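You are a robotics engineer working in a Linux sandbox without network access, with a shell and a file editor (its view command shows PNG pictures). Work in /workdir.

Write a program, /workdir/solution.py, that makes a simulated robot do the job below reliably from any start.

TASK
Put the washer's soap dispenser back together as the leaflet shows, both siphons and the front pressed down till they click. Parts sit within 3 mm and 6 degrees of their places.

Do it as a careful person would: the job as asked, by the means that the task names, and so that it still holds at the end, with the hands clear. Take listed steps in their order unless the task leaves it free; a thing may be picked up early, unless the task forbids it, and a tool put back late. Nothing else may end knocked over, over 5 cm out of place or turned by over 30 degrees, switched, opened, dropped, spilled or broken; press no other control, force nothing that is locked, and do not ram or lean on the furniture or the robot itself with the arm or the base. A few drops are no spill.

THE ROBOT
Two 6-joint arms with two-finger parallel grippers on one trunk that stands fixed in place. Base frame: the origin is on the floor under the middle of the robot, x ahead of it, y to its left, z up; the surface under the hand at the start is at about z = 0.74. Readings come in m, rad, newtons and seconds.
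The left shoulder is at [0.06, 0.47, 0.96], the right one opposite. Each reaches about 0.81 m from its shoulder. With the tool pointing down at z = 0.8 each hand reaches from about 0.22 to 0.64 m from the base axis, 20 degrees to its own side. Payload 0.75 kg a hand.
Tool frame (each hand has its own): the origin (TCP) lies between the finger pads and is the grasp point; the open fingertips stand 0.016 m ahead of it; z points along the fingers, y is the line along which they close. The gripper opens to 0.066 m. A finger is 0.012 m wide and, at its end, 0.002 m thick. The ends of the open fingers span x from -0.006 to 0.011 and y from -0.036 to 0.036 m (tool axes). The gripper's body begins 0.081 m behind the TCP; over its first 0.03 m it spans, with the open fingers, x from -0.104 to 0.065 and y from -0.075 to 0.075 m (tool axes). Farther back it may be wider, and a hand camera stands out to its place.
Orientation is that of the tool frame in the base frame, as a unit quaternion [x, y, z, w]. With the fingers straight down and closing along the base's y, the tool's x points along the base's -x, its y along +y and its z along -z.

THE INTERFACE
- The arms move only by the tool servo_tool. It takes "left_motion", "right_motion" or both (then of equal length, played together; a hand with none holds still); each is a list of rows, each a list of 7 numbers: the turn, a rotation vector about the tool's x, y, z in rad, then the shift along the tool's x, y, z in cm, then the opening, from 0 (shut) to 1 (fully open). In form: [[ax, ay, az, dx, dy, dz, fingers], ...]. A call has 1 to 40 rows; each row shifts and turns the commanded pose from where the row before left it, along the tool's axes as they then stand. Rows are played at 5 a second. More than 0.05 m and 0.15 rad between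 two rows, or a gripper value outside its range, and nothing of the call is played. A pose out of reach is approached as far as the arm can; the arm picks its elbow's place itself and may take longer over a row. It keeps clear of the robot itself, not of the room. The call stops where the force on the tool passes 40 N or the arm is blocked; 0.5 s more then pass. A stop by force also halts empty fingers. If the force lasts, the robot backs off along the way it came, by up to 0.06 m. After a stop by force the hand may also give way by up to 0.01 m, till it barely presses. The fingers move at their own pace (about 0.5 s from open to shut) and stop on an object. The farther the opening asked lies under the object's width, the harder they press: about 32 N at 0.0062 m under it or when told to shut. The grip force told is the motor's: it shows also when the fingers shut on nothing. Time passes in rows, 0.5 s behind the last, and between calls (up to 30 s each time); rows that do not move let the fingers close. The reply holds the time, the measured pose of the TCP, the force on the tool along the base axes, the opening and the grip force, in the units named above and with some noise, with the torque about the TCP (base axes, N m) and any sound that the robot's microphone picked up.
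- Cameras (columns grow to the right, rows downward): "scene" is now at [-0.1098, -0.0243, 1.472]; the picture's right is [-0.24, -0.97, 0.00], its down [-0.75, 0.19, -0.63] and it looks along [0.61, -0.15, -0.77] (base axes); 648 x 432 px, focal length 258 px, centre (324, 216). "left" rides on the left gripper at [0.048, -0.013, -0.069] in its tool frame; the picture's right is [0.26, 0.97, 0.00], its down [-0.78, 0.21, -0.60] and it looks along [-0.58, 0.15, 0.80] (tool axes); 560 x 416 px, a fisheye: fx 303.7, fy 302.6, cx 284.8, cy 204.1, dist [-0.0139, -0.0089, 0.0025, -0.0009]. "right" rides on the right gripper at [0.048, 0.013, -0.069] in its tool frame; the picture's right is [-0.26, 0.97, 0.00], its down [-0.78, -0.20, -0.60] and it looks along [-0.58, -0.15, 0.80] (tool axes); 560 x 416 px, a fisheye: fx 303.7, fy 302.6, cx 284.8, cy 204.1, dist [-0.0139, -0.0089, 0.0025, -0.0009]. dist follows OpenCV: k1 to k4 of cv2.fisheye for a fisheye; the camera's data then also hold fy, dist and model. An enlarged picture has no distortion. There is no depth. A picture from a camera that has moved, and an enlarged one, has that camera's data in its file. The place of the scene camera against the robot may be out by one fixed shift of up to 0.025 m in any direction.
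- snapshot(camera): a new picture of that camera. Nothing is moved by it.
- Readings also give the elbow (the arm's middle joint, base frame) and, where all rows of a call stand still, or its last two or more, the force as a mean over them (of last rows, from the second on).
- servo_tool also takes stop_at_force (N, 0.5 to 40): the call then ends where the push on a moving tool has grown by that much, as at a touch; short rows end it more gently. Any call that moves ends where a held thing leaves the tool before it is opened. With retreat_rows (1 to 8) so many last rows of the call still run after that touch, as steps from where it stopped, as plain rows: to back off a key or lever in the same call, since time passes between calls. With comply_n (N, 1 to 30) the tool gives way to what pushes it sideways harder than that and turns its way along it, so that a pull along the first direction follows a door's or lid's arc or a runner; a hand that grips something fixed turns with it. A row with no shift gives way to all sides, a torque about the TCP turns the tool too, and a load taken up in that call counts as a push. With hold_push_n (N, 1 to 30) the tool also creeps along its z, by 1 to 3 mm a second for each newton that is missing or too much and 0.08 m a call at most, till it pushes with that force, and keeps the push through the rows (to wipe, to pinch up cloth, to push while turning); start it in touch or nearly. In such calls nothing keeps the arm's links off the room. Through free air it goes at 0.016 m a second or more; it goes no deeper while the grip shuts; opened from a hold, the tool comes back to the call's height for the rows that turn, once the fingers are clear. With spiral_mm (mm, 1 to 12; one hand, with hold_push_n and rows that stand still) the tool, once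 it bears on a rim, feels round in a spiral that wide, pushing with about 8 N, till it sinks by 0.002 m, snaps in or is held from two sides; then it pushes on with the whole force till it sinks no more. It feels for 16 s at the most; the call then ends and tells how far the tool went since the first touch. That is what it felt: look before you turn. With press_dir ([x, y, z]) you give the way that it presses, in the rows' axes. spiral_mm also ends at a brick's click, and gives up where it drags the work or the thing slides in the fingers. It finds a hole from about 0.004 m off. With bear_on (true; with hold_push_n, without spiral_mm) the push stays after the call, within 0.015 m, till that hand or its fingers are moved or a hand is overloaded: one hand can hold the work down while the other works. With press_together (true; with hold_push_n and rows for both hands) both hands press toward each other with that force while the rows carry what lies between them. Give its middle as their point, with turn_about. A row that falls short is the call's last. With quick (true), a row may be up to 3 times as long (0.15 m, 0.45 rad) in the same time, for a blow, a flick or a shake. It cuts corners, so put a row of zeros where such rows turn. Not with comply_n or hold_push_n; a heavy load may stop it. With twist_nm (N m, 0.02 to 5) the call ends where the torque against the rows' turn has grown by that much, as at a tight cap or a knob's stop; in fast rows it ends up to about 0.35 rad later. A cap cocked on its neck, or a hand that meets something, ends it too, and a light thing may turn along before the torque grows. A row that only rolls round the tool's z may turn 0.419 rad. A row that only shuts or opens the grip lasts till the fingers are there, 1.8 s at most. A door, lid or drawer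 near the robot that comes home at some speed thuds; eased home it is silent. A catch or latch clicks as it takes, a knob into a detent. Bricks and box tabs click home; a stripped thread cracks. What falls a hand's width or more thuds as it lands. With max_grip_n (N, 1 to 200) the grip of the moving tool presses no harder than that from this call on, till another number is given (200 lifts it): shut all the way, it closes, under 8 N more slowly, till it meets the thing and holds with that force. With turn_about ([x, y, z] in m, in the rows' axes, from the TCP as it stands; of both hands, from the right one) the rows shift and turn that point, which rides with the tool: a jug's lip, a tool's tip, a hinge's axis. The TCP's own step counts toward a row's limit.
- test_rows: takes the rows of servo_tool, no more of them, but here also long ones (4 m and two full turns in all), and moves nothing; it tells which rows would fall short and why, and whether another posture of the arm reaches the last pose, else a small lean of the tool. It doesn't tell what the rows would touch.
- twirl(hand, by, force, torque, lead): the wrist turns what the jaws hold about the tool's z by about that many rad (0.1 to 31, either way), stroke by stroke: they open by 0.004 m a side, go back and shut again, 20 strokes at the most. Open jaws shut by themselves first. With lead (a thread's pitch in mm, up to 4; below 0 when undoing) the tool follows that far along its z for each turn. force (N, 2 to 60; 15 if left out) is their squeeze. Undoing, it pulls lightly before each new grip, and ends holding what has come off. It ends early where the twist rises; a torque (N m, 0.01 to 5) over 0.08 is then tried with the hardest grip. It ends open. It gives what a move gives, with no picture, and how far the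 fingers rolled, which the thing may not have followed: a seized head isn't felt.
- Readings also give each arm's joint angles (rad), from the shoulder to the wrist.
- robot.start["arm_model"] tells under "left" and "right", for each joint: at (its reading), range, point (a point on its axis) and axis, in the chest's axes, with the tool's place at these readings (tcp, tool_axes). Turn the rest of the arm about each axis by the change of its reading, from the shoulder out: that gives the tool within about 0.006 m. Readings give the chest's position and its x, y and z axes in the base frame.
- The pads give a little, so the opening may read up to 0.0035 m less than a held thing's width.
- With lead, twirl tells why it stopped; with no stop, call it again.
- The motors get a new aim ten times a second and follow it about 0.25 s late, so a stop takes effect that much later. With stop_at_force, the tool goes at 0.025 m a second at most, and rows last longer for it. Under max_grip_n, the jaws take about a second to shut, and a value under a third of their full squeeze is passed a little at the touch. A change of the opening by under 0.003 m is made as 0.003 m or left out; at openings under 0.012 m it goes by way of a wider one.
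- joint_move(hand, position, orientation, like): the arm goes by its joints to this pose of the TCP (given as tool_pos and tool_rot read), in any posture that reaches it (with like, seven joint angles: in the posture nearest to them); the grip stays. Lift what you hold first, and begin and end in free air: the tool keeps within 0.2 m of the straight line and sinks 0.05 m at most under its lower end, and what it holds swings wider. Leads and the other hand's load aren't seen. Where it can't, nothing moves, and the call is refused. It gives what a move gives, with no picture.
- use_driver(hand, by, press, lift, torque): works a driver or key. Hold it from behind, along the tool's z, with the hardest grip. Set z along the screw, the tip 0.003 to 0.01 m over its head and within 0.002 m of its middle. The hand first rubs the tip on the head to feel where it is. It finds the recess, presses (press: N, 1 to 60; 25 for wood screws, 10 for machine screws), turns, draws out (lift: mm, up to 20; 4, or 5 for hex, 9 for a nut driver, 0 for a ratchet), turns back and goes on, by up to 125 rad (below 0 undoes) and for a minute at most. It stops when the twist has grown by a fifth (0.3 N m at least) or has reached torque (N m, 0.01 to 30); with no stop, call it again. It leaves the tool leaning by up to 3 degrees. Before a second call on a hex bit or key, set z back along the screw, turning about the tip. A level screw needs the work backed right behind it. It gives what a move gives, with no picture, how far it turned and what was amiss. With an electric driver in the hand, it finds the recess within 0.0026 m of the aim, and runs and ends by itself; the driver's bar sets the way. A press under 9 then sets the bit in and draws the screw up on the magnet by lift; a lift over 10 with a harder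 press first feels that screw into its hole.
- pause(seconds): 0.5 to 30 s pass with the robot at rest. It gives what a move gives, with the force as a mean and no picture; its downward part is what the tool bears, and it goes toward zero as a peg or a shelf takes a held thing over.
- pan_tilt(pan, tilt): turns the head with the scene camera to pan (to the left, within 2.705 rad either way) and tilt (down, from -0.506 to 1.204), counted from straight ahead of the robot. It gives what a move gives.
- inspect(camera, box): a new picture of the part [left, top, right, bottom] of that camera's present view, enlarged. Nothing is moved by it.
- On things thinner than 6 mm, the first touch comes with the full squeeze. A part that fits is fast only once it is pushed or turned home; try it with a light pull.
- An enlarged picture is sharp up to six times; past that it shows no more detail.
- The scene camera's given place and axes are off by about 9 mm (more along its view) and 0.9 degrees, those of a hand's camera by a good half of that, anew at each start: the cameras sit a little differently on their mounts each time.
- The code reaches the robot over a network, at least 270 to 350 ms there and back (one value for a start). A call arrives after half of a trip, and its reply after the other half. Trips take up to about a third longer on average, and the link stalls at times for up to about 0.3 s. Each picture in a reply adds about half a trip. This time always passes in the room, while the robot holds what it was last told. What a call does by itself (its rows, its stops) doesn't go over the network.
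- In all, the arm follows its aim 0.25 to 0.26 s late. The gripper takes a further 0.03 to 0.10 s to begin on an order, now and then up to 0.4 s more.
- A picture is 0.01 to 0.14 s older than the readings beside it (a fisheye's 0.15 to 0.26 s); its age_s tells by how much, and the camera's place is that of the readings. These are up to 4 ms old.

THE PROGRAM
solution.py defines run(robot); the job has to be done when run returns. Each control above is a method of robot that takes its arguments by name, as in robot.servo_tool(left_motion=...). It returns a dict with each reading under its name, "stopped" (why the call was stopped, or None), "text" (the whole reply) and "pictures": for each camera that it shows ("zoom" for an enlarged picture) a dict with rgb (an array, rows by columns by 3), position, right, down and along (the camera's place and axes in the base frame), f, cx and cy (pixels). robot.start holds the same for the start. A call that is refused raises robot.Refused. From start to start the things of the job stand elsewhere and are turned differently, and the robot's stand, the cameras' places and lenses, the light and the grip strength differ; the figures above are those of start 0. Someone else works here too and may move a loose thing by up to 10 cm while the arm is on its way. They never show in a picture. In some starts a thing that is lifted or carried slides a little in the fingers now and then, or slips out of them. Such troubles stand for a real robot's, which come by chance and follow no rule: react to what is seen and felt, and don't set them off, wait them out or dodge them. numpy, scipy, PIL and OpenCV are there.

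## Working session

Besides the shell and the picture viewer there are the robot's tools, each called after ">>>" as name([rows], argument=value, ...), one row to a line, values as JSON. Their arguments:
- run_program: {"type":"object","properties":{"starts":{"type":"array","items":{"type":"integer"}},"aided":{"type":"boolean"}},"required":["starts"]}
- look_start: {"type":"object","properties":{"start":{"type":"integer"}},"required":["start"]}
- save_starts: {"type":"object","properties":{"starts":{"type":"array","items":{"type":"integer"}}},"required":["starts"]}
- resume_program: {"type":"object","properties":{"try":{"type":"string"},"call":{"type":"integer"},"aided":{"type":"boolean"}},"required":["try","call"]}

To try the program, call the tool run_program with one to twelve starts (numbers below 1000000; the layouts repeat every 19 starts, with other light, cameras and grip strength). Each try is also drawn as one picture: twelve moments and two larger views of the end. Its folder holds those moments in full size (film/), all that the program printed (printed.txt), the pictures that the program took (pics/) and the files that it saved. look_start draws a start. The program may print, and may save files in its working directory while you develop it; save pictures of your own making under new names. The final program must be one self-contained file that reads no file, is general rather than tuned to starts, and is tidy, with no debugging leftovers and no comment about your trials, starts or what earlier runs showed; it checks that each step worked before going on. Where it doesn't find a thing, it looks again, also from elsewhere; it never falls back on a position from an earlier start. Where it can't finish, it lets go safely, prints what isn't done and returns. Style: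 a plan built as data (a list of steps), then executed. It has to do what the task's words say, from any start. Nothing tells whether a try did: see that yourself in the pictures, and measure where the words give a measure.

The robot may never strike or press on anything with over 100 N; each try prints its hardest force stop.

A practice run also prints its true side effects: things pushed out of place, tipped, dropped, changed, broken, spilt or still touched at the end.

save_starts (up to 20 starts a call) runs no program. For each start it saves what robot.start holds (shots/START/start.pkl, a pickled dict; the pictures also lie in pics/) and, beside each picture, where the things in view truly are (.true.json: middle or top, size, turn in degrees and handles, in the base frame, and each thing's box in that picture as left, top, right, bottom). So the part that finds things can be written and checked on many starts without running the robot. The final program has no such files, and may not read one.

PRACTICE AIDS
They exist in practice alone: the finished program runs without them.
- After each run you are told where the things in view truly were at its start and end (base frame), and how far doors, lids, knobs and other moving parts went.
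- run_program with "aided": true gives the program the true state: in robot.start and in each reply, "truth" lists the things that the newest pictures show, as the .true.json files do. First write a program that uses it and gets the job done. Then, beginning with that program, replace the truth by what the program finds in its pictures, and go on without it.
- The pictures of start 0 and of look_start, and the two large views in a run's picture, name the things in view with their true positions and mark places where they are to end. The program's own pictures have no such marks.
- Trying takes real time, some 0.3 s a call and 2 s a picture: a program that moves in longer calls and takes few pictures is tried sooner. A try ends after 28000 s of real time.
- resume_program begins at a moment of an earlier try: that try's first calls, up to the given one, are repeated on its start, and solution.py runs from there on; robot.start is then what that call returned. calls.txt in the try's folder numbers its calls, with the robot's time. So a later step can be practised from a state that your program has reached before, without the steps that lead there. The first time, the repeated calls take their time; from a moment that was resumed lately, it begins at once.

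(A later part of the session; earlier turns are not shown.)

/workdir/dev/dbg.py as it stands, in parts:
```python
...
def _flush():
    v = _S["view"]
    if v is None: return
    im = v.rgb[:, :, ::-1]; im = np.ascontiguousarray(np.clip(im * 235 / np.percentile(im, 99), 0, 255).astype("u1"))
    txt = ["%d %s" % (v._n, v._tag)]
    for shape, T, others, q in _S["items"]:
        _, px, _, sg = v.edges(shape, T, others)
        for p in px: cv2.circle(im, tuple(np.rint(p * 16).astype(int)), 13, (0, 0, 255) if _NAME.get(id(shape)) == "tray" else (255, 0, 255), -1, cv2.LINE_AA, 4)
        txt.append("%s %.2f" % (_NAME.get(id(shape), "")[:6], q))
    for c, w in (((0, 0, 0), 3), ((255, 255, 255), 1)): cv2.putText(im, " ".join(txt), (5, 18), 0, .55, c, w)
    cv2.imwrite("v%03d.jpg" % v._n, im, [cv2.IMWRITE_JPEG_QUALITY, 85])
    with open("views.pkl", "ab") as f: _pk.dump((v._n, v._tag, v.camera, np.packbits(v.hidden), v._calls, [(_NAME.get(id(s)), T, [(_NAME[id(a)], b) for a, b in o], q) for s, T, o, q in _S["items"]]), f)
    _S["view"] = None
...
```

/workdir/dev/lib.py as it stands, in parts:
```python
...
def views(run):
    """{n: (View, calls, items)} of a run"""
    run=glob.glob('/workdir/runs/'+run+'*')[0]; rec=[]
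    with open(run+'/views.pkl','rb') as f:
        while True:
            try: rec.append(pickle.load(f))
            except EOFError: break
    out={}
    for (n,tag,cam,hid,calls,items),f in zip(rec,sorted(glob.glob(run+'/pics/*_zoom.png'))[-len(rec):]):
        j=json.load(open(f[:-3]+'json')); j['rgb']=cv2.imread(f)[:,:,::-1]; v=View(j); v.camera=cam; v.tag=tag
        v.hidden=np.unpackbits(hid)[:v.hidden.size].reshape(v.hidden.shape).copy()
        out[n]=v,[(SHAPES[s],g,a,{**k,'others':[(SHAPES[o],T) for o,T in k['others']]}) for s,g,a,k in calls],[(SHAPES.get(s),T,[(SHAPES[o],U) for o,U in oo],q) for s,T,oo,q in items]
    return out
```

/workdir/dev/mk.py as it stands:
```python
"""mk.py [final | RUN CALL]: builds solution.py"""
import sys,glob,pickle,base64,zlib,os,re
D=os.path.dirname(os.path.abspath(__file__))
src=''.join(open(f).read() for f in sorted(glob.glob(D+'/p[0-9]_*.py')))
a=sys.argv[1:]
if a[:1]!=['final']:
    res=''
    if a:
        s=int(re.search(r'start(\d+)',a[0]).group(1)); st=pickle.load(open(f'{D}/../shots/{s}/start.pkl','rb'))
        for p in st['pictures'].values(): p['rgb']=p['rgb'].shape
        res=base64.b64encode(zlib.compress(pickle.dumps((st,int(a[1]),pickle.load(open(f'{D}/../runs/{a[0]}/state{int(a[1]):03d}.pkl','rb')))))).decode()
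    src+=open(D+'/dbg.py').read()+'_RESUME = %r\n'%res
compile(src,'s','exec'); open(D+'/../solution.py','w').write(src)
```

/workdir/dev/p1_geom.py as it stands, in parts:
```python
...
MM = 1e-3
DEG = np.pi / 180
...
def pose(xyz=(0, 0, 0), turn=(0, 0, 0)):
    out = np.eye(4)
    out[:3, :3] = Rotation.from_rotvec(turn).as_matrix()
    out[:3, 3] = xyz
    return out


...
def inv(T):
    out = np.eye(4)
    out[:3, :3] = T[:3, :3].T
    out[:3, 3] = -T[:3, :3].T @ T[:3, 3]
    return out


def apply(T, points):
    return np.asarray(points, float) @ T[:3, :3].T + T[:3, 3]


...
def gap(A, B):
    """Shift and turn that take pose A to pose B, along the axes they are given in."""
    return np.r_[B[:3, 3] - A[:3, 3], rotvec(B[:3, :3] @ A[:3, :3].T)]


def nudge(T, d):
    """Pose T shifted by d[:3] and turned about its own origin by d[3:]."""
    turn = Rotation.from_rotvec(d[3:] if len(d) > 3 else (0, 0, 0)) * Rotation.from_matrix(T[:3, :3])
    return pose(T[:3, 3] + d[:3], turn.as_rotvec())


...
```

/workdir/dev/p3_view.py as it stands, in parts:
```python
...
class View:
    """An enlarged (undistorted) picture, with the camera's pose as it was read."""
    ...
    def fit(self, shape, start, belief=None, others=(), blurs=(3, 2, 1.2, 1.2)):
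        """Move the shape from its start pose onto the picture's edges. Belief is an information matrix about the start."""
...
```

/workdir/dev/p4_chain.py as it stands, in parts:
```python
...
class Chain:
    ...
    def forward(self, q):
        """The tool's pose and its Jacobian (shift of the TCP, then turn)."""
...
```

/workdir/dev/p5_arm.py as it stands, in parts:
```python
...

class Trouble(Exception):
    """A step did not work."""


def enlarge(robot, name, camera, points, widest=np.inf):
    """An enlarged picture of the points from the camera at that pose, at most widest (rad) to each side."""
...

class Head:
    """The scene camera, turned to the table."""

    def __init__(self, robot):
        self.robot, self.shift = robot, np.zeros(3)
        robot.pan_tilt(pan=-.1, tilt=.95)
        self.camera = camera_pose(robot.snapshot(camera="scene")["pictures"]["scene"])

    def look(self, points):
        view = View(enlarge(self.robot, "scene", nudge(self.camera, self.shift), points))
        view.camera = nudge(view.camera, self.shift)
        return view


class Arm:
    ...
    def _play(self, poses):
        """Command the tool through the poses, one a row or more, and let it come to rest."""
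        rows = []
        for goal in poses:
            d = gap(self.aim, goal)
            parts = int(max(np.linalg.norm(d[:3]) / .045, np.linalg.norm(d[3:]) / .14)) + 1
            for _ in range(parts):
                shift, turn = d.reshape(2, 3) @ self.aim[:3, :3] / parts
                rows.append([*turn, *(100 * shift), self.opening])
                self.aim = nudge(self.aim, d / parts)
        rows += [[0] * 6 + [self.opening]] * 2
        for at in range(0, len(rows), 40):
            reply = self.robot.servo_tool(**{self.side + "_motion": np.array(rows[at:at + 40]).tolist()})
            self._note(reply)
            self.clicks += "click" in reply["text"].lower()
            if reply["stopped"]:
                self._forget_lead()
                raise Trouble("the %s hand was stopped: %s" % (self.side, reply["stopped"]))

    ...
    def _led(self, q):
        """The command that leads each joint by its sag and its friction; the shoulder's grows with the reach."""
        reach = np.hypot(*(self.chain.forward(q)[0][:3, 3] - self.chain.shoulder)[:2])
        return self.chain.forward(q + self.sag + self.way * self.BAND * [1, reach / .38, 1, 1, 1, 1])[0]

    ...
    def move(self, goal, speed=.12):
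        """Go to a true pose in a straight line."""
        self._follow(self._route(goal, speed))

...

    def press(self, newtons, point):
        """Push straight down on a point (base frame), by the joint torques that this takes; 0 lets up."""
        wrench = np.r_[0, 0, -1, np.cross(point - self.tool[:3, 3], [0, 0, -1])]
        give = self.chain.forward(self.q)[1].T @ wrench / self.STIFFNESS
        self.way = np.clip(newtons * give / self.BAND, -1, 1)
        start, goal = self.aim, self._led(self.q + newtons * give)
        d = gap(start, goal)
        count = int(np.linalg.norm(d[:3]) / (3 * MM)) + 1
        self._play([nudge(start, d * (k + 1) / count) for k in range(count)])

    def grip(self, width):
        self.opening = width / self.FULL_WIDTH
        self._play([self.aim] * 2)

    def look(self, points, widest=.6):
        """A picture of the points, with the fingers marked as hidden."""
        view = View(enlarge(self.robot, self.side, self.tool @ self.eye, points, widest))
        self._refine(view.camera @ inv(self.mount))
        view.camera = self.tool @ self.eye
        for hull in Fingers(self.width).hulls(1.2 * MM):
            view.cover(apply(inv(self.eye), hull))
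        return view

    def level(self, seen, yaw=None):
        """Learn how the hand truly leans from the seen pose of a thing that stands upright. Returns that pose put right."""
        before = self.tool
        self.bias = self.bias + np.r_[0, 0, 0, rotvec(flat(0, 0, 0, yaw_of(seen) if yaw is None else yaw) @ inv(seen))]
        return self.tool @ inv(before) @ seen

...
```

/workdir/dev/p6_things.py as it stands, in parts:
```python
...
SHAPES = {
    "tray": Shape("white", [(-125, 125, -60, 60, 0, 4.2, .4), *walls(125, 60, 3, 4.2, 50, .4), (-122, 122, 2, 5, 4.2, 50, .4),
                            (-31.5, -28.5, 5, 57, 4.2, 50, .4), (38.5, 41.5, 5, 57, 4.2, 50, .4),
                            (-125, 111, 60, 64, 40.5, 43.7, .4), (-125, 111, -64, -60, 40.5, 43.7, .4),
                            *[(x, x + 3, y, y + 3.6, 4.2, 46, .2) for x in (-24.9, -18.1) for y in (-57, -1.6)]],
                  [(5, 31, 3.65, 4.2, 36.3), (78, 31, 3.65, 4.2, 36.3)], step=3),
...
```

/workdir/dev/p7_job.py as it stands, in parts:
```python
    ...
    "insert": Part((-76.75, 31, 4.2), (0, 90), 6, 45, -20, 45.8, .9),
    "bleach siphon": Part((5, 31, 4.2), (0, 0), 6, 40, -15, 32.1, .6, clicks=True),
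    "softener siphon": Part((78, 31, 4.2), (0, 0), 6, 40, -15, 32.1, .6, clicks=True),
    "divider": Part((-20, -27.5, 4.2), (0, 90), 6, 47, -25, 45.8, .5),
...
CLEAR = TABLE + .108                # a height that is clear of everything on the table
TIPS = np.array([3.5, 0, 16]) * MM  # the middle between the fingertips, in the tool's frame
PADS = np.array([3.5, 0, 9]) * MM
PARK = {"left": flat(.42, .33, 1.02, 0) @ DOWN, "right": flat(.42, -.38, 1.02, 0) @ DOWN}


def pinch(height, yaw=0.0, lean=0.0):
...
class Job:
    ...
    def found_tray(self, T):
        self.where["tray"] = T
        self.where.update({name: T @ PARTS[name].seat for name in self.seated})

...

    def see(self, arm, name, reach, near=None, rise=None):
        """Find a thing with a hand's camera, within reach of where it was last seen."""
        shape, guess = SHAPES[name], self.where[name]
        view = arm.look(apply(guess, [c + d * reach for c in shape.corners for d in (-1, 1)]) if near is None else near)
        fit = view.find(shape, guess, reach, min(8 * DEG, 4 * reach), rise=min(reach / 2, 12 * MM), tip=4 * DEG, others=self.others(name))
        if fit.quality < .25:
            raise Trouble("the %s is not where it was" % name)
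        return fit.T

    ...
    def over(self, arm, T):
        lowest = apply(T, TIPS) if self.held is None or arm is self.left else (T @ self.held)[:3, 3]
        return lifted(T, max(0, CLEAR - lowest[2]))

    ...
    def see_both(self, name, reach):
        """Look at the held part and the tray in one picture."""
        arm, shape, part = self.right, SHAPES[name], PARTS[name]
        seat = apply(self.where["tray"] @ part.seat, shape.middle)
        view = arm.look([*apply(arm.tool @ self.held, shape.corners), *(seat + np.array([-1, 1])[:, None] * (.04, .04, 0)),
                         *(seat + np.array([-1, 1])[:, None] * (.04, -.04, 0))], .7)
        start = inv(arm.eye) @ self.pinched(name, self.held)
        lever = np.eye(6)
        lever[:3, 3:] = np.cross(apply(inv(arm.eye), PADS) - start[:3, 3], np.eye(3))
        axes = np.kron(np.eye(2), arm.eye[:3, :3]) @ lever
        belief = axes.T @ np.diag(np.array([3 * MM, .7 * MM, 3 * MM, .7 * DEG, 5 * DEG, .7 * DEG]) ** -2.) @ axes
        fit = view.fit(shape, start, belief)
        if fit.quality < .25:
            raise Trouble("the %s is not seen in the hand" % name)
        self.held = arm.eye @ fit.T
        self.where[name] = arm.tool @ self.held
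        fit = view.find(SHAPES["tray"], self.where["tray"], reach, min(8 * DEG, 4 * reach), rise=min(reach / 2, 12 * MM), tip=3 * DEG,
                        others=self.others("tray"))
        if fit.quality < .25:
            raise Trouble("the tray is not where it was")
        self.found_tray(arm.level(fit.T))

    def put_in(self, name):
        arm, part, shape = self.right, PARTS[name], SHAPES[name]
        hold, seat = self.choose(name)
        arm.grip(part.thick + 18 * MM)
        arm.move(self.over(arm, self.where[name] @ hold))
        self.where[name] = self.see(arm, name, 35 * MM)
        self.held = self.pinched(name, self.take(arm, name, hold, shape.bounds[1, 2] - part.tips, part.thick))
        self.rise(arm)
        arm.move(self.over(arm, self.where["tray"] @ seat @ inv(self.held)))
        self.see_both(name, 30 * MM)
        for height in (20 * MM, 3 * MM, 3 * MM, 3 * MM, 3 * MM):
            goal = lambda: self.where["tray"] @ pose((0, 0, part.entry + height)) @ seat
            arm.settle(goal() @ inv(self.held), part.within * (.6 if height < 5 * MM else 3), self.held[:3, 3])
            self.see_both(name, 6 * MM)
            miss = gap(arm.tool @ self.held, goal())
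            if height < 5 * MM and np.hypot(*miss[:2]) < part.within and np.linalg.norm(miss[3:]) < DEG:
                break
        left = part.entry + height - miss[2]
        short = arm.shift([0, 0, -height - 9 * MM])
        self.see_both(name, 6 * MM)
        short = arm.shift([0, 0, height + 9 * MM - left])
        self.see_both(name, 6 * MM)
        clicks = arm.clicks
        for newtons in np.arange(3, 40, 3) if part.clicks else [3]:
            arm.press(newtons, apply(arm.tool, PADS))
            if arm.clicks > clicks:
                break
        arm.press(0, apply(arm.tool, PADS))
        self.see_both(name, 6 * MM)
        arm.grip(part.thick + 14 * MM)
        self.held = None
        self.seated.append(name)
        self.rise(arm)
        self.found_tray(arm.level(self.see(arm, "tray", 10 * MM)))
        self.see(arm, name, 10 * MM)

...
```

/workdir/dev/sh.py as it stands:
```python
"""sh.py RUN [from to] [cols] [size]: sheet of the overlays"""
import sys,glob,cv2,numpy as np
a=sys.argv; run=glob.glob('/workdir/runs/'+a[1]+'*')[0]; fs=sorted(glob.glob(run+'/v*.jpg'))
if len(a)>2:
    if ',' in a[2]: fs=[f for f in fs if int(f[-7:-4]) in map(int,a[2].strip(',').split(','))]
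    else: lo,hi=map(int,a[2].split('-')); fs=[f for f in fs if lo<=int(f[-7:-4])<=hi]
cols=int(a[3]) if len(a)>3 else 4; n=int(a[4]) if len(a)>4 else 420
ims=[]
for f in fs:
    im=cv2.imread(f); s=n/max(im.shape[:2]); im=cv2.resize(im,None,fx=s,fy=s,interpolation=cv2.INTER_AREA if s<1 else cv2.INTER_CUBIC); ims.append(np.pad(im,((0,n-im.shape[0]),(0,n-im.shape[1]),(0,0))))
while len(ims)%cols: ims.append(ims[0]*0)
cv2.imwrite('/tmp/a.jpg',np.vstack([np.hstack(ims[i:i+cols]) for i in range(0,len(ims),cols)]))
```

>>> resume_program(try="019_start0", call=25)

```text
start 0: the program ran to its end; ended at 293 s after 101 calls; force stops 0; side effects: sd softener is still touched; picture: runs/020_start0/film.png
truly, at the start (base frame, m): soap dispenser middle [0.447, 0.073, 0.765], turned -164.0 degrees; soap divider middle [0.429, -0.348, 0.778], turned -82.0 degrees; prewash insert middle [0.448, -0.154, 0.778], turned -97.0 degrees; bleach siphon middle [0.364, -0.247, 0.774], turned 76.0 degrees; softener siphon middle [0.442, -0.257, 0.774], turned -172.0 degrees; dispenser front middle [0.439, -0.422, 0.786], turned -82.0 degrees; draining board middle [0.421, -0.291, 0.752], turned -82.0 degrees; network plug middle [0.566, -0.538, 0.746], turned 90.0 degrees; dispenser leaflet middle [0.767, -0.15, 0.873], turned -81.0 degrees; network plug middle [0.566, -0.582, 0.746], turned 90.0 degrees; bottom letter boxes door middle [0.547, -0.706, 1.07], turned to 0.0 degrees (shut 0.0, open 105.0); power plug middle [0.568, -0.638, 0.745], turned 90.0 degrees
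truly, at the end (base frame, m): soap dispenser middle [0.365, 0.006, 0.765], turned 176.0 degrees; soap divider middle [0.429, -0.348, 0.778], turned -82.0 degrees; prewash insert middle [0.439, -0.03, 0.776], turned 176.0 degrees; bleach siphon middle [0.358, -0.025, 0.775], turned -8.0 degrees; softener siphon middle [0.269, -0.018, 0.825], turned 176.0 degrees; dispenser front middle [0.439, -0.422, 0.786], turned -82.0 degrees; draining board middle [0.421, -0.29, 0.752], turned -82.0 degrees; teal t-shirt middle [0.63, 0.433, 0.781], its own corners (two of the hem, then the upper outer ends) [[0.694, 0.433, 0.746], [0.633, 0.43, 0.746], [0.595, 0.527, 0.746], [0.68, 0.352, 0.746]], the middle of its top edge [0.555, 0.462, 0.751], 18% lying open; washing tub middle [0.715, 0.44, 0.777], turned 0.0 degrees
truly, parts that move: bottom letter boxes door turns from 0 (shut) to 105 (open) degrees: 0 at the start, 0 to 0 on the way, 0 at the end; third letter boxes door turns from 0 (shut) to 105 (open) degrees: 0 at the start, 0 to 0 on the way, 0 at the end
Not done: put_in softener siphon - the tray is not where it was
```

```bash
cd /workdir/dev; tail -n +26 ../runs/020_start0/log.txt | grep -v "level bias" | cut -c1-175; python3 sh.py 020 55-200 5 390
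```

```text
 49   126   see_both off seat [-0.9  0.5 47.9] mm [ 0.4 -0.2 -0.2] deg pads [ 0.  -1.  51.1] mm 
 51   133   settle x2 bend 1.08 miss [ 0.3 -0.3 -0.2] mm [-0.   0.1 -0.3] deg
 52   133   fit insert q0.84 n261 d [-0.2  0.   0. ] mm [-0.1 -0.4 -0. ] deg
 52   133   find tray q0.50 n236 (364.4 4.0 733.9) yaw -178.6 tilt 0.1 d [-0.1  0.3  0.2] mm [ 0.  0. -0.] deg 0.2s
 52   133   see_both off seat [-0.7  1.3 48.3] mm [ 0.1 -0.  -0.3] deg pads [ 0.  -1.  51.1] mm 
 53   137   settle x1 bend 1.08 miss [-0.1  0.1 -0.4] mm [0.1 0.  0.1] deg
 54   137   fit insert q0.84 n261 d [-0.2  0.1  0. ] mm [-0.1 -0.4  0. ] deg
 54   137   find tray q0.51 n236 (364.3 3.8 733.6) yaw -178.5 tilt 0.1 d [-0.2 -0.1 -0.2] mm [-0.1 -0.   0. ] deg 0.2s
 54   137   see_both off seat [-0.2  0.4 47.9] mm [-0.  -0.1  0. ] deg pads [-0.  -1.  51.1] mm 
 55   140   shift [  0.   0. -12.] short [ 0.4 -0.   0.4] F [0.5 1.3 1.9]
 56   140   fit insert q0.82 n260 d [-0.1  0.4  0.5] mm [-0.7 -0.2  0. ] deg
 56   140   find tray q0.39 n233 (364.0 4.3 734.0) yaw -178.6 tilt 0.6 d [-0.3  0.3  0.4] mm [ 0.6  0.1 -0.1] deg 0.2s
 56   140   see_both off seat [-0.2 -0.3 35.8] mm [-0.  -0.2  0.3] deg pads [-0.  -1.  51.1] mm 
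 57   145   shift [  0.    0.  -35.9] short [ 0.5 -0.2  0.5] F [-1.2 -0.8  3.7]
 58   145   fit insert q0.33 n259 d [-0.4 -0.5 -0.3] mm [ 1.4 -0.6 -0.3] deg
 58   145   find tray q0.55 n242 (363.9 3.3 733.9) yaw -178.3 tilt 0.4 d [-0.2  0.1  0.3] mm [-0.4  0.2  0.3] deg 0.2s
 58   145   see_both off seat [-0.1  0.7 -0.5] mm [1. 0. 0.] deg pads [-0.1 -1.8 51.3] mm 
 59   147   press 3 N: (441.5 -25.5 798.8) yaw 92.2 tilt 19.7 F [-0.5  0.6  5.1] clicks 0 w 5.1
 60   150   press 0 N: (441.0 -24.8 799.1) yaw 92.3 tilt 19.9 F [ 1.3  2.9 -1.3] clicks 0 w 5.1
 61   150   fit insert q0.62 n256 d [-0.1  0.1  0.1] mm [ 1.3 -0.4 -0.1] deg
 61   150   find tray q0.51 n244 (364.1 3.7 734.3) yaw -178.2 tilt 0.3 d [-0.1 -0.   0.5] mm [0.  0.3 0.1] deg 0.2s
 61   150   see_both off seat [ 0.6 -0.4 -0.3] mm [2.2 0.1 0.3] deg pads [-0.2 -3.  51.3] mm 
 62   152   grip 20.0 -> 19.9
 63   155   move (441.3 -25.3 864.2) yaw 92.4 tilt 19.7 bend 1.06 miss [-0.3  0.2 -0.5] mm [-0.1 -0.1  0.4] deg
 64   155   find tray q0.78 n962 (365.7 3.7 732.8) yaw -178.5 tilt 0.5 d [ 1.3 -0.  -1.2] mm [-0.2 -0.4 -0.3] deg 0.4s
 65   155   find insert q0.78 n315 (441.8 -25.1 736.8) yaw -178.3 tilt 0.6 d [-0.6 -0.3 -0.9] mm [-0.6  0.1  0.2] deg 0.2s
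 65   155 == put_in bleach siphon
 65   155   choose hold (1.1 0.0 57.6) yaw 0.0 tilt 15.0
 66   159   grip 24.0 -> 23.8
 67   163   move (359.6 -246.1 864.4) yaw 76.0 tilt 15.3 bend 2.12 miss [0.4 0.8 2.7] mm [ 0.8 -0.8  0.3] deg
 68   163   find bleach siphon q0.77 n240 (362.1 -248.4 740.4) yaw 79.6 tilt 0.2 d [ 1.9 -1.4 -6.7] mm [-0.   1.   3.7] deg 0.2s
 69   166   grip 24.0 -> 23.8
 71   172   settle x2 bend 2.12 miss [-0.3 -0.5  0.4] mm [-0.1 -0.   0.3] deg
 72   172   find bleach siphon q0.76 n213 (361.6 -247.9 741.4) yaw 79.9 tilt 0.9 d [-0.5  0.5  1. ] mm [0.7 0.3 0.3] deg 0.1s
 73   176   shift [  0.    0.  -19.3] short [-0.4 -0.8 -0.6] F [1.3 1.4 4. ]
 74   176   find bleach siphon q0.68 n193 (361.8 -247.6 741.9) yaw 79.9 tilt 0.9 d [0.2 0.3 0.4] mm [ 0.1 -0.1  0. ] deg 0.1s
 75   178   grip 0.0 -> 5.1
 76   182   move (362.4 -247.3 905.7) yaw 79.7 tilt 15.1 bend 2.03 miss [-1.9  1.  -1.8] mm [0.1 0.3 0.3] deg
 77   188   move (361.2 -26.9 905.7) yaw 1.5 tilt 14.2 bend 1.20 miss [-1.2 -1.3 -5.5] mm [-0.6 -0.1  0.4] deg
 78   188   fit bleach siphon q0.73 n123 d [-0.2  0.2 -0.4] mm [ 0.6 -0.2  0. ] deg
 78   188   find tray q0.69 n185 (370.2 5.2 737.6) yaw -179.2 tilt 0.9 d [5.5 1.  4.2] mm [-0.8 -0.4 -0.7] deg 0.3s
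 78   188   see_both off seat [  5.8   4.7 100.5] mm [-0.2 -0.9  0.9] deg pads [-0.8  0.2 47.7] mm 
 80   195   settle x2 bend 1.22 miss [ 0.2  0.4 -0.1] mm [-0.  -0.2 -0. ] deg
 81   195   fit bleach siphon q0.71 n123 d [-0.3  0.   0.1] mm [-0.  -0.2  0. ] deg
 81   195   find tray q0.62 n164 (369.5 7.0 738.0) yaw -179.2 tilt 0.2 d [ 0.3 -0.5 -0.1] mm [-0.1 -0.2  0.1] deg 0.2s
 81   195   see_both off seat [-0.1 -0.4 51.6] mm [ 0.2  0.  -0.1] deg pads [-0.8  0.2 47.8] mm 
 85   208   settle x4 bend 1.24 miss [ 0.2 -0.1  0.3] mm [-0.1 -0.1 -0.1] deg
 86   208   fit bleach siphon q0.72 n123 d [-0.2  0.1  0. ] mm [-0.1 -0.1  0.1] deg
 86   208   find tray q0.64 n151 (369.0 7.4 738.0) yaw -178.9 tilt 0.1 d [-0.2  0.2 -0. ] mm [-0.1  0.   0.2] deg 0.2s
 86   208   see_both off seat [-0.2  0.3 35.2] mm [-0.1  0.2 -0.2] deg pads [-0.8  0.2 47.7] mm 
 87   211   shift [  0.   0. -12.] short [0.  0.1 0.3] F [-0.8 -0.9  2. ]
 88   211   fit bleach siphon q0.73 n123 d [-0.3  0.   0.1] mm [-0.1 -0.2  0. ] deg
 88   211   find tray q0.65 n159 (369.3 7.5 738.1) yaw -178.9 tilt 0.0 d [ 0.2 -0.   0.1] mm [0. 0. 0.] deg 0.2s
 88   211   see_both off seat [-0.   0.6 22.7] mm [ 0.1  0.3 -0.2] deg pads [-0.8  0.2 47.8] mm 
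 89   215   shift [  0.    0.  -23.2] short [-0.6 -0.5 -3.1] F [0.5 0.2 6.4]
 90   215   fit bleach siphon q0.62 n119 d [-0.2  0.6  0.7] mm [-0.2 -0.3  0. ] deg
 90   215   find tray q0.56 n172 (369.3 7.4 738.5) yaw -178.7 tilt 0.2 d [ 0.  -0.   0.5] mm [ 0.2 -0.1  0.2] deg 0.2s
 90   215   see_both off seat [-1.5 -0.1  2.7] mm [ 0.3  0.5 -0.5] deg pads [-1.5  0.2 47.8] mm 
 91   218   press 3 N: (365.3 -23.5 802.6) yaw 0.6 tilt 14.7 F [-2.4 -4.8  5.3] clicks 0 w 4.7
 92   220   press 6 N: (365.5 -24.1 802.7) yaw 0.2 tilt 14.3 F [ 2.3  1.6 10.2] clicks 0 w 4.7
 93   221   press 9 N: (366.0 -24.9 802.3) yaw -0.7 tilt 13.6 F [ 1.5  1.2 12.6] clicks 0 w 4.7
 94   223   press 12 N: (366.7 -25.7 802.0) yaw -2.0 tilt 12.5 F [ 3.3  1.4 13.4] clicks 0 w 4.7
 95   224   press 15 N: (366.9 -25.9 801.5) yaw -3.4 tilt 11.2 F [ 4.6  1.5 16.6] clicks 0 w 5.1
 96   226      > heard: snap
 96   226   press 18 N: (366.1 -26.1 800.3) yaw -4.4 tilt 9.8 F [ 2.2  0.  17.7] clicks 0 w 5.1
 97   228   press 21 N: (366.0 -26.2 799.9) yaw -5.4 tilt 8.9 F [ 1.4 -2.2 20.4] clicks 0 w 5.5
 98   229   press 24 N: (366.0 -26.6 799.6) yaw -6.2 tilt 8.1 F [ 8.   7.5 25.3] clicks 0 w 5.9
 99   231   press 27 N: (365.8 -26.8 799.1) yaw -6.8 tilt 7.5 F [ 4.1  1.8 28. ] clicks 0 w 5.9
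100   232   press 30 N: (365.9 -27.4 798.6) yaw -7.1 tilt 7.1 F [ 5.8  4.3 29.9] clicks 0 w 6.2
101   234   press 33 N: (365.7 -27.6 798.4) yaw -7.2 tilt 6.9 F [ 0.9 -1.5 29.9] clicks 0 w 6.2
102   236   press 36 N: (365.5 -27.7 798.3) yaw -7.4 tilt 6.8 F [ 4.7  6.  35.1] clicks 0 w 6.2
103   237   press 39 N: (365.3 -28.0 798.2) yaw -7.1 tilt 6.8 F [ 4.5  4.2 36.5] clicks 0 w 6.2
104   243   press 0 N: (364.1 -28.9 798.6) yaw -6.6 tilt 6.4 F [-3.  -3.   0.6] clicks 0 w 5.5
105   243   fit bleach siphon q0.53 n122 d [-0.1  3.6  2.7] mm [-5.1  1.5 -0.4] deg
105   243   find tray q0.69 n148 (366.5 4.9 738.0) yaw 179.2 tilt 1.6 d [-2.7 -2.3 -0.4] mm [ 1.5  0.3 -2.1] deg 0.2s
105   243   see_both off seat [ 3.8 -2.6  1.4] mm [-4.3 -6.4 -4.2] deg pads [-1.4  0.8 47.1] mm 
106   246   grip 20.0 -> 20.3
107   249   move (364.7 -27.8 864.1) yaw -6.6 tilt 5.5 bend 1.21 miss [-0.4 -0.1 -0.3] mm [ 0.1 -0.1  0.3] deg
108   249   find tray q0.77 n541 (366.7 -1.4 735.5) yaw 178.9 tilt 1.3 d [ 0.  -4.6 -1.6] mm [-1.3  0.2 -0.3] deg 0.3s
109   249   find bleach siphon q0.79 n206 (361.7 -29.5 742.0) yaw 174.6 tilt 0.4 d [ 0.1 -0.1  1.7] mm [ 0.2  0.3 -4.3] deg 0.1s
109   249 == put_in softener siphon
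109   249   choose hold (-1.1 0.0 57.6) yaw 180.0 tilt 15.0
110   252   grip 24.0 -> 24.2
111   257   move (437.7 -256.7 864.3) yaw 7.9 tilt 15.8 bend 1.90 miss [0.7 2.1 3.4] mm [ 0.7 -0.3  0.1] deg
112   257   find softener siphon q0.80 n263 (442.6 -260.8 742.2) yaw -168.8 tilt 1.2 d [ 5.2 -4.3 -4.5] mm [-1.2  1.4  3.3] deg 0.2s
113   260   grip 24.0 -> 24.2
116   269   settle x3 bend 1.90 miss [-0.5  0.4 -0.6] mm [-0.2  0.   0.1] deg
117   269   find softener siphon q0.74 n221 (442.9 -260.3 743.0) yaw -168.6 tilt 1.1 d [0.2 0.5 0.8] mm [0.5 0.3 0.2] deg 0.1s
118   272   shift [  0.   -0.  -18.4] short [-0.1 -0.1 -0.9] F [1.  0.1 2.8]
119   272   find softener siphon q0.71 n206 (443.4 -260.4 743.3) yaw -168.5 tilt 1.1 d [ 0.5 -0.1  0.3] mm [-0.2 -0.1  0. ] deg 0.1s
120   275   grip 0.0 -> 5.1
121   280   move (444.0 -258.9 906.5) yaw 11.4 tilt 14.2 bend 1.81 miss [-1.6  1.1 -1.1] mm [-0.   0.5  0.2] deg
122   285   move (288.7 -27.9 906.5) yaw -1.1 tilt 15.2 bend 1.38 miss [ 1.1 -3.7 -2. ] mm [-0.9 -0.6 -0.1] deg
123   285   fit softener siphon q0.81 n131 d [-0.2  0.8 -0.4] mm [ 0.2 -0.4 -0. ] deg
123   285   find tray q0.56 n131 (353.4 4.6 737.4) yaw 178.4 tilt 0.8 d [-13.8   3.1   1.3] mm [-0.1  0.8 -0.5] deg 0.3s
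123   285   see_both off seat [-14.8   8.9 104.3] mm [1.  1.1 0.1] deg pads [ 1.3 -0.2 47.9] mm 
125   292   settle x2 bend 1.44 miss [-0.2  0.5  0.1] mm [ 0.4 -0.1  0.1] deg
126   292   fit softener siphon q0.80 n131 d [-0.3 -0.   0. ] mm [ 0.  -0.3  0. ] deg
126   292   find tray q0.23 n86 (357.5 5.1 738.4) yaw 178.3 tilt 0.1 d [1.9 0.3 0.1] mm [ 0.1  0.  -0.1] deg 0.2s
126   292   !! TROUBLE the tray is not where it was
```

View /tmp/a.jpg

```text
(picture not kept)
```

```bash
cd /workdir/dev; python3 - <<'E'
s=open('p5_arm.py').read()
s=s.replace('''class Head:''','''def straighten(picture):
    """A whole fisheye picture, redrawn without its distortion."""
    f, cx, cy = 340, 430, 340
    x, y = np.meshgrid((np.arange(2 * cx) + .5 - cx) / f, (np.arange(2 * cy) + .5 - cy) / f)
    angle = np.arctan(np.hypot(x, y))
    scale = angle * np.polyval([*picture["dist"][::-1], 1], angle ** 2) / np.hypot(x, y)
    u, v = picture["cx"] - .5 + picture["f"] * scale * x, picture["cy"] - .5 + picture["fy"] * scale * y
    rgb = cv2.remap(picture["rgb"], u.astype(np.float32), v.astype(np.float32), cv2.INTER_CUBIC, borderMode=cv2.BORDER_REPLICATE)
    inside = (u > 0) & (v > 0) & (u < picture["rgb"].shape[1] - 1) & (v < picture["rgb"].shape[0] - 1)
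    return {**picture, "rgb": np.maximum(rgb, 1) * inside[..., None], "f": f, "cx": cx, "cy": cy}


class Head:''')
s=s.replace('''    def look(self, points, widest=.6):
        """A picture of the points, with the fingers marked as hidden."""
        view = View(enlarge(self.robot, self.side, self.tool @ self.eye, points, widest))
''','''    def look(self, points=None):
        """A picture of the points, or of all that the camera sees, with the fingers marked as hidden."""
        if points is None:
            view = View(straighten(self.robot.snapshot(camera=self.side)["pictures"][self.side]))
        else:
            view = View(enlarge(self.robot, self.side, self.tool @ self.eye, points, .6))
''')
s=s.replace('''self.clicks += "click" in reply["text"].lower()''','''self.clicks += any(sound in reply["text"].lower() for sound in ("click", "snap"))''')
old=s[s.index("    def press(self"):s.index("    def grip(self")]
new='''    def press(self, newtons, q):
        """Push the pads straight down from the joint angles q, by the joint torques that this takes; 0 lets up."""
        T, J = self.chain.forward(q)
        give = J.T @ np.r_[0, 0, -1, np.cross(T[:3, :3] @ PADS, [0, 0, -1])] / self.STIFFNESS
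        self.way, self.goal = np.clip(newtons * give / self.BAND, -1, 1), q
        start = self.aim
        d = gap(start, self._led(q + newtons * give))
        count = int(np.linalg.norm(d[:3]) / (3 * MM)) + 1
        self._play([nudge(start, d * (k + 1) / count) for k in range(count)])

'''
s=s.replace(old,new)
s=s.replace('''class Trouble(Exception):''','''TIPS = np.array([3.5, 0, 16]) * MM      # the middle between the fingertips, in the tool's frame
PADS = np.array([3.5, 0, 9]) * MM


class Trouble(Exception):''')
open('p5_arm.py','w').write(s)

s=open('p7_job.py').read()
s=s.replace('''TIPS = np.array([3.5, 0, 16]) * MM  # the middle between the fingertips, in the tool's frame
PADS = np.array([3.5, 0, 9]) * MM
''','')
s=s.replace("(5, 31, 4.2), (0, 0), 6, 40, -15, 32.1","(5, 31, 7), (0, 0), 6, 40, -15, 29.3").replace("(78, 31, 4.2), (0, 0), 6, 40, -15, 32.1","(78, 31, 7), (0, 0), 6, 40, -15, 29.3")
s=s.replace("def see(self, arm, name, reach, near=None, rise=None):","def see(self, arm, name, reach):")
s=s.replace("arm.look(apply(guess, [c + d * reach for c in shape.corners for d in (-1, 1)]) if near is None else near)","arm.look(None if name == \"tray\" else apply(guess, [c + d * reach for c in shape.corners for d in (-1, 1)]))")
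old=s[s.index("        seat = apply(self.where[\"tray\"] @ part.seat, shape.middle)"):s.index("        start = inv(arm.eye) @ self.pinched")]
s=s.replace(old,"        view = arm.look()\n")
s=s.replace("fit = view.fit(shape, start, belief)","fit = view.fit(shape, start, belief, [(SHAPES[\"tray\"], inv(view.camera) @ self.where[\"tray\"])])")
s=s.replace("rise=min(reach / 2, 12 * MM), tip=3 * DEG,\n","rise=min(reach / 2, 12 * MM), tip=(3 if reach > 10 * MM else .4) * DEG,\n")
s=s.replace('''            raise Trouble("the tray is not where it was")
        self.found_tray(arm.level(fit.T))''','''            raise Trouble("the tray is not where it was")
        self.found_tray(arm.level(fit.T) if reach > 10 * MM else fit.T)''')
s=s.replace('''        arm.move(self.over(arm, self.where["tray"] @ seat @ inv(self.held)))
        self.see_both(name, 30 * MM)
''','''        arm.move(self.over(arm, self.where["tray"] @ pose((0, 50 * MM, 0)) @ seat @ inv(self.held)))
        self.see_both(name, 30 * MM)
        arm.move(self.over(arm, self.where["tray"] @ seat @ inv(self.held)))
''')
old=s[s.index("        clicks = arm.clicks"):s.index("        arm.grip(part.thick + 14 * MM)")]
new='''        clicks, q = arm.clicks, arm.q
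        for newtons in np.arange(4, 42, 3) if part.clicks else [3]:
            arm.press(newtons, q)
            if arm.clicks > clicks:
                arm.press(newtons + 2, q)
                break
        arm.press(0, arm.q)
        self.see_both(name, 6 * MM)
'''
s=s.replace(old,new)
open('p7_job.py','w').write(s)
s=open('dbg.py').read()
s=s.replace('with open("views.pkl", "ab") as f: _pk.dump((v._n,','with open("views.pkl", "ab") as f: _pk.dump((cv2.imencode(".png", v.rgb.astype("u1"))[1], v.f, v.centre, v._n,')
open('dbg.py','w').write(s)
s=open('lib.py').read()
old=s[s.index("    for (n,tag,cam,hid"):s.index("        v.hidden=np.unpack")]
s=s.replace(old,'''    for png,f,c,n,tag,cam,hid,calls,items in rec:
        v=View(dict(rgb=cv2.imdecode(png,1),f=f,cx=c[0]+.5,cy=c[1]+.5,right=cam[:3,0],down=cam[:3,1],along=cam[:3,2],position=cam[:3,3])); v.tag=tag
''')
open('lib.py','w').write(s)
E
python3 mk.py 019_start0 25; df -h /workdir | tail -1
```

```text
/dev/vda        252G  1.8G   80G   3% /
```

>>> resume_program(try="019_start0", call=25)

```text
start 0: the program ran to its end; ended at 355 s after 128 calls; force stops 0; side effects: sd divider is still touched; picture: runs/021_start0/film.png
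truly, at the start (base frame, m): soap dispenser middle [0.447, 0.073, 0.765], turned -164.0 degrees; soap divider middle [0.429, -0.348, 0.778], turned -82.0 degrees; prewash insert middle [0.448, -0.154, 0.778], turned -97.0 degrees; bleach siphon middle [0.364, -0.247, 0.774], turned 76.0 degrees; softener siphon middle [0.442, -0.257, 0.774], turned -172.0 degrees; dispenser front middle [0.439, -0.422, 0.786], turned -82.0 degrees; draining board middle [0.421, -0.291, 0.752], turned -82.0 degrees; network plug middle [0.566, -0.538, 0.746], turned 90.0 degrees; dispenser leaflet middle [0.767, -0.15, 0.873], turned -81.0 degrees; network plug middle [0.566, -0.582, 0.746], turned 90.0 degrees; bottom letter boxes door middle [0.547, -0.706, 1.07], turned to 0.0 degrees (shut 0.0, open 105.0); power plug middle [0.568, -0.638, 0.745], turned 90.0 degrees
truly, at the end (base frame, m): soap dispenser middle [0.363, 0.008, 0.765], turned 178.0 degrees; soap divider middle [0.389, -0.02, 0.882], turned -3.0 degrees; prewash insert middle [0.439, -0.026, 0.776], turned 178.0 degrees; bleach siphon middle [0.356, -0.023, 0.775], turned -5.0 degrees; softener siphon middle [0.284, -0.02, 0.775], turned 175.0 degrees; dispenser front middle [0.439, -0.422, 0.786], turned -82.0 degrees; draining board middle [0.421, -0.29, 0.752], turned -82.0 degrees; teal t-shirt middle [0.63, 0.433, 0.781], its own corners (two of the hem, then the upper outer ends) [[0.694, 0.433, 0.746], [0.633, 0.43, 0.746], [0.595, 0.527, 0.746], [0.68, 0.352, 0.746]], the middle of its top edge [0.555, 0.462, 0.751], 18% lying open; dispenser leaflet middle [0.767, -0.15, 0.873], turned -81.0 degrees; washing tub middle [0.715, 0.44, 0.777], turned 0.0 degrees
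truly, parts that move: bottom letter boxes door turns from 0 (shut) to 105 (open) degrees: 0 at the start, 0 to 0 on the way, 0 at the end; third letter boxes door turns from 0 (shut) to 105 (open) degrees: 0 at the start, 0 to 0 on the way, 0 at the end
Not done: put_in divider - the divider is not seen in the hand
```

```bash
cd /workdir/dev; awk '$1>=74' ../runs/021_start0/log.txt | grep -v "level bias" | grep -v " grip \| move " | cut -c1-150; ls ../runs/021_start0/v* | tr '\n' ' ' | sed 's/[^ ]*\/v//g'
```

```text
 75   184   settle x2 bend 1.25 miss [-0.1  0.1 -0.4] mm [ 0.2 -0.2  0.1] deg
 76   184   fit bleach siphon q0.73 n119 d [-0.3 -0.2 -0. ] mm [ 0.3 -0.1  0.1] deg
 76   184   find tray q0.77 n324 (370.1 6.7 737.5) yaw -179.0 tilt 0.2 d [2.9 0.4 0.6] mm [-0.1 -0.2 -0. ] deg 0.3s
 76   184   see_both off seat [ 2.8  0.3 48.1] mm [-0.4 -0.3  0.2] deg pads [-2.   0.3 48.6] mm 
 79   194   settle x3 bend 1.25 miss [ 0.5 -0.2  0.7] mm [0.1 0.  0.2] deg
 80   194   fit bleach siphon q0.71 n119 d [-0.3  0.1  0. ] mm [-0.  -0.1  0.1] deg
 80   194   find tray q0.75 n306 (369.9 6.5 737.5) yaw -179.0 tilt 0.4 d [-0.2 -0.2 -0. ] mm [-0.1 -0.1 -0. ] deg 0.3s
 80   194   see_both off seat [-0.8  0.3 32.9] mm [-0.1 -0.1  0.1] deg pads [-2.   0.3 48.6] mm 
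 87   216   settle x7 bend 1.25 miss [ 0.3  0.5 -0.3] mm [-0.1 -0.   0. ] deg
 88   216   fit bleach siphon q0.70 n119 d [-0.2  0.1  0. ] mm [ 0.  -0.1  0.1] deg
 88   216   find tray q0.74 n307 (370.0 6.7 737.8) yaw -179.0 tilt 0.4 d [0.1 0.2 0.3] mm [-0. -0.  0.] deg 0.2s
 88   216   see_both off seat [-0.3  0.  31.7] mm [0.1 0.  0. ] deg pads [-2.   0.3 48.6] mm 
 89   220   shift [  0.   0. -12.] short [ 0.   0.1 -0.4] F [0.6 0.5 3. ]
 90   220   fit bleach siphon q0.69 n119 d [-0.2 -0.1 -0.1] mm [ 0.2 -0.1  0.3] deg
 90   220   find tray q0.71 n305 (369.7 6.7 737.8) yaw -179.0 tilt 0.4 d [-0.3  0.   0. ] mm [-0. -0.  0.] deg 0.3s
 90   220   see_both off seat [-0.1  0.1 20. ] mm [-0.1 -0.2 -0.2] deg pads [-1.9  0.3 48.5] mm 
 91   224   shift [  0.    0.  -19.7] short [-0.2 -0.4 -0.8] F [0.7 0.4 2.9]
 92   224   fit bleach siphon q0.61 n118 d [-0.2  1.1  0.4] mm [-1.2  0.1  0.2] deg
 92   224   find tray q0.62 n302 (369.7 6.8 737.9) yaw -178.9 tilt 0.5 d [0.  0.1 0.1] mm [-0.1  0.   0.1] deg 0.3s
 92   224   see_both off seat [-1.2 -0.1  1.2] mm [ 0.1  1.1 -0.1] deg pads [-1.9  0.3 47.9] mm 
 93   226   press 4 N: (364.3 -23.8 802.8) yaw 0.8 tilt 15.1 F [3.3 2.4 7.3] clicks 0 w 4.7
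 94   228   press 7 N: (364.6 -24.1 802.8) yaw 0.3 tilt 14.8 F [ 0.8 -2.7 10. ] clicks 0 w 4.7
 95   230   press 10 N: (365.0 -24.4 802.9) yaw -0.2 tilt 14.4 F [ 3.5  3.  13. ] clicks 0 w 4.7
 96   231   press 13 N: (365.0 -25.0 802.7) yaw -0.6 tilt 14.0 F [ 1.5 -3.  15.3] clicks 0 w 4.7
 97   233      > heard: snap
 97   233   press 16 N: (364.6 -25.4 801.4) yaw -1.4 tilt 13.2 F [ 2.1 -1.8 15.9] clicks 1 w 4.7
 98   235   press 18 N: (364.3 -25.2 801.4) yaw -1.5 tilt 13.1 F [ 5.6  3.1 20.4] clicks 1 w 5.1
 99   239   press 0 N: (363.1 -25.5 801.3) yaw -1.5 tilt 12.7 F [-3.2 -5.1 -2.4] clicks 1 w 5.1
100   239   fit bleach siphon q0.59 n110 d [-0.4  0.4  0.9] mm [-0.7 -0.  -0.2] deg
100   239   find tray q0.66 n302 (367.4 5.0 737.7) yaw -179.0 tilt 0.4 d [-2.3 -1.8 -0.2] mm [ 0.1  0.  -0.1] deg 0.3s
100   239   see_both off seat [-0.5 -0.3 -1.4] mm [-0.6 -0.8 -2.4] deg pads [-2.2  0.3 48.2] mm 
103   244   find tray q0.75 n507 (368.0 5.0 737.0) yaw -179.4 tilt 0.2 d [ 0.7  0.  -0.6] mm [ 0.2  0.1 -0.3] deg 0.4s
104   244   find bleach siphon q0.77 n206 (363.9 -26.3 743.1) yaw 178.0 tilt 0.7 d [ 0.8 -0.5 -1. ] mm [-0.6 -0.4 -2.7] deg 0.1s
104   244 == put_in softener siphon
104   244   choose hold (-1.1 0.0 57.6) yaw 180.0 tilt 15.0
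107   253   find softener siphon q0.80 n263 (442.9 -260.8 742.1) yaw -168.7 tilt 1.1 d [ 5.4 -4.2 -4.6] mm [-1.2  1.3  3.3] deg 0.2s
110   261   settle x2 bend 1.90 miss [ 0.3 -0.  -0.2] mm [-0.  0.  0.] deg
111   261   find softener siphon q0.75 n222 (442.7 -260.3 743.3) yaw -168.5 tilt 1.2 d [-0.2  0.5  1.1] mm [0.5 0.6 0.2] deg 0.1s
112   265   shift [  0.    0.  -18.4] short [1.  0.7 0.3] F [0.9 0.1 2.3]
113   265   find softener siphon q0.71 n204 (443.1 -260.4 743.2) yaw -168.6 tilt 1.2 d [ 0.4 -0.1 -0. ] mm [-0.1 -0.1 -0. ] deg 0.1s
117   276   fit softener siphon q0.75 n126 d [-0.2  0.5  0.3] mm [ 0.1 -0.2  0. ] deg
117   276   find tray q0.85 n458 (367.5 8.1 738.1) yaw -179.3 tilt 0.4 d [-0.2  2.9  1.1] mm [ 0.2 -0.3  0.1] deg 0.4s
117   276   see_both off seat [ -4.5  57.8 100.6] mm [ 1.1  0.4 -0.3] deg pads [ 2.1 -0.2 47.8] mm 
120   286   settle x2 bend 1.44 miss [-0.9  0.4 -0.2] mm [-0.1  0.1  0.4] deg
121   286   fit softener siphon q0.76 n126 d [-0.5 -0.4  0.1] mm [ 0.5 -0.3 -0.1] deg
121   286   find tray q0.80 n206 (369.2 8.0 737.9) yaw -179.2 tilt 0.1 d [2.5 0.6 0.5] mm [-0.  -0.1  0.1] deg 0.2s
121   286   see_both off seat [ 3.5  0.6 48.1] mm [ 0.2 -0.7  0.2] deg pads [ 2.3 -0.3 48.2] mm 
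122   290   settle x1 bend 1.46 miss [ 0.2 -0.3 -0.9] mm [ 0. -0. -0.] deg
123   290   fit softener siphon q0.73 n126 d [-0.3  0.1  0. ] mm [-0.2 -0.2  0.1] deg
123   290   find tray q0.83 n178 (369.2 8.1 737.9) yaw -179.2 tilt 0.2 d [-0.  0. -0.] mm [ 0.  -0.1  0. ] deg 0.3s
123   290   see_both off seat [-0.1  0.4 31.4] mm [-0.   0.1 -0.1] deg pads [ 2.2 -0.3 48.2] mm 
124   293   shift [  0.   0. -12.] short [0.  0.2 0. ] F [-0.2 -1.   2.8]
125   293   fit softener siphon q0.70 n126 d [-0.3  0.1 -0.2] mm [ 0.1 -0.3  0.1] deg
125   293   find tray q0.72 n179 (369.1 8.1 737.9) yaw -179.0 tilt 0.2 d [-0.1  0.1 -0. ] mm [-0.1  0.   0.2] deg 0.3s
125   293   see_both off seat [ 0.   0.5 19.6] mm [-0.1 -0.  -0.3] deg pads [ 2.1 -0.2 48. ] mm 
126   297   shift [  0.    0.  -19.4] short [ 0.1 -0.4 -0.2] F [0.3 0.8 2.8]
127   297   fit softener siphon q0.52 n122 d [0.  1.8 0.6] mm [-1.8  0.1  0.2] deg
127   297   find tray q0.63 n194 (368.8 8.6 737.9) yaw -178.9 tilt 0.2 d [-0.3  0.5  0. ] mm [-0.2  0.1  0.1] deg 0.2s
127   297   see_both off seat [-1.7  0.2  1.2] mm [-0.3  1.9 -0.3] deg pads [ 2.1 -0.3 47.1] mm 
128   300   press 4 N: (290.3 -23.9 802.4) yaw 0.5 tilt 15.6 F [-0.5 -1.2  7.5] clicks 1 w 4.7
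129   301   press 7 N: (290.2 -24.5 802.4) yaw 0.2 tilt 15.4 F [ 2.3  1.8 10.7] clicks 1 w 4.7
130   303   press 10 N: (290.4 -25.0 802.0) yaw -0.5 tilt 14.8 F [ 0.5 -0.6 12.8] clicks 1 w 4.7
131   305   press 13 N: (290.5 -25.5 801.6) yaw -1.1 tilt 14.3 F [ 2.  -1.8 16. ] clicks 1 w 4.7
132   306      > heard: snap
132   306   press 16 N: (290.6 -25.5 801.2) yaw -1.5 tilt 14.0 F [ 3.5 -0.4 18.3] clicks 2 w 4.7
133   308   press 18 N: (290.3 -25.2 800.9) yaw -1.9 tilt 13.6 F [ 5.3  3.9 20.8] clicks 2 w 5.1
134   312   press 0 N: (288.9 -25.5 800.8) yaw -1.7 tilt 13.3 F [ 0.3  2.6 -2. ] clicks 2 w 5.1
135   312   fit softener siphon q0.46 n116 d [-0.9 -0.9  0.1] mm [ 1.1 -0.3 -0.7] deg
135   312   find tray q0.67 n189 (366.5 6.5 737.6) yaw -179.2 tilt 0.2 d [-2.3 -2.2 -0.3] mm [ 0.1  0.  -0.3] deg 0.2s
135   312   see_both off seat [ 0.5 -0.3 -1.5] mm [-0.9 -2.2 -2.1] deg pads [ 2.5 -0.4 47.9] mm 
138   318   find tray q0.71 n505 (367.3 6.1 737.3) yaw -179.5 tilt 0.0 d [ 0.7 -0.4 -0.3] mm [ 0.2 -0.  -0.4] deg 0.3s
139   318   find softener siphon q0.83 n229 (290.5 -26.0 743.3) yaw 178.0 tilt 1.2 d [ 1.  -0.5 -0.9] mm [-0.9 -0.8 -2.5] deg 0.1s
139   318 == put_in divider
139   318   choose hold (0.0 0.6 65.0) yaw -90.0 tilt 25.0
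142   327   find divider q0.58 n174 (429.9 -350.8 742.2) yaw 100.6 tilt 1.2 d [ 3.1 -2.5 -2.3] mm [-0.4  0.7  4.6] deg 0.2s
146   338   settle x3 bend 2.26 miss [0.8 0.2 0.2] mm [-0.1 -0.   0.1] deg
147   338   find divider q0.53 n193 (430.9 -349.8 742.6) yaw 101.0 tilt 0.9 d [1.  0.9 0.4] mm [ 0.2 -0.5  0.4] deg 0.2s
148   342   shift [ -0.    0.  -20.6] short [-0.5 -0.6 -1.3] F [ 0.9 -0.5  3.2]
149   342   find divider q0.52 n233 (430.5 -349.9 743.3) yaw 100.8 tilt 1.5 d [-0.4 -0.   0.7] mm [ 0.   1.2 -0.2] deg 0.1s
153   355   fit divider q0.24 n140 d [-1.3 -2.6  0.3] mm [ 1.8 -1.  -0.8] deg
153   355   !! TROUBLE the divider is not seen in the hand
029.jpg 034.jpg 036.jpg 040.jpg 044.jpg 047.jpg 049.jpg 051.jpg 054.jpg 057.jpg 058.jpg 061.jpg 066.jpg 068.jpg 072.jpg 076.jpg 080.jpg 088.jpg 090.jpg 092.jpg 100.jpg 103.jpg 104.jpg 107.jpg 111.jpg 113.jpg 117.jpg 121.jpg 123.jpg 125.jpg 127.jpg 135.jpg 138.jpg 139.jpg 142.jpg 147.jpg 149.jpg 153.jpg iews.pkl 
```

```bash
cd /workdir/dev; python3 sh.py 021 117,123,127,147,149,153 3 660
```

```text
(no output)
```

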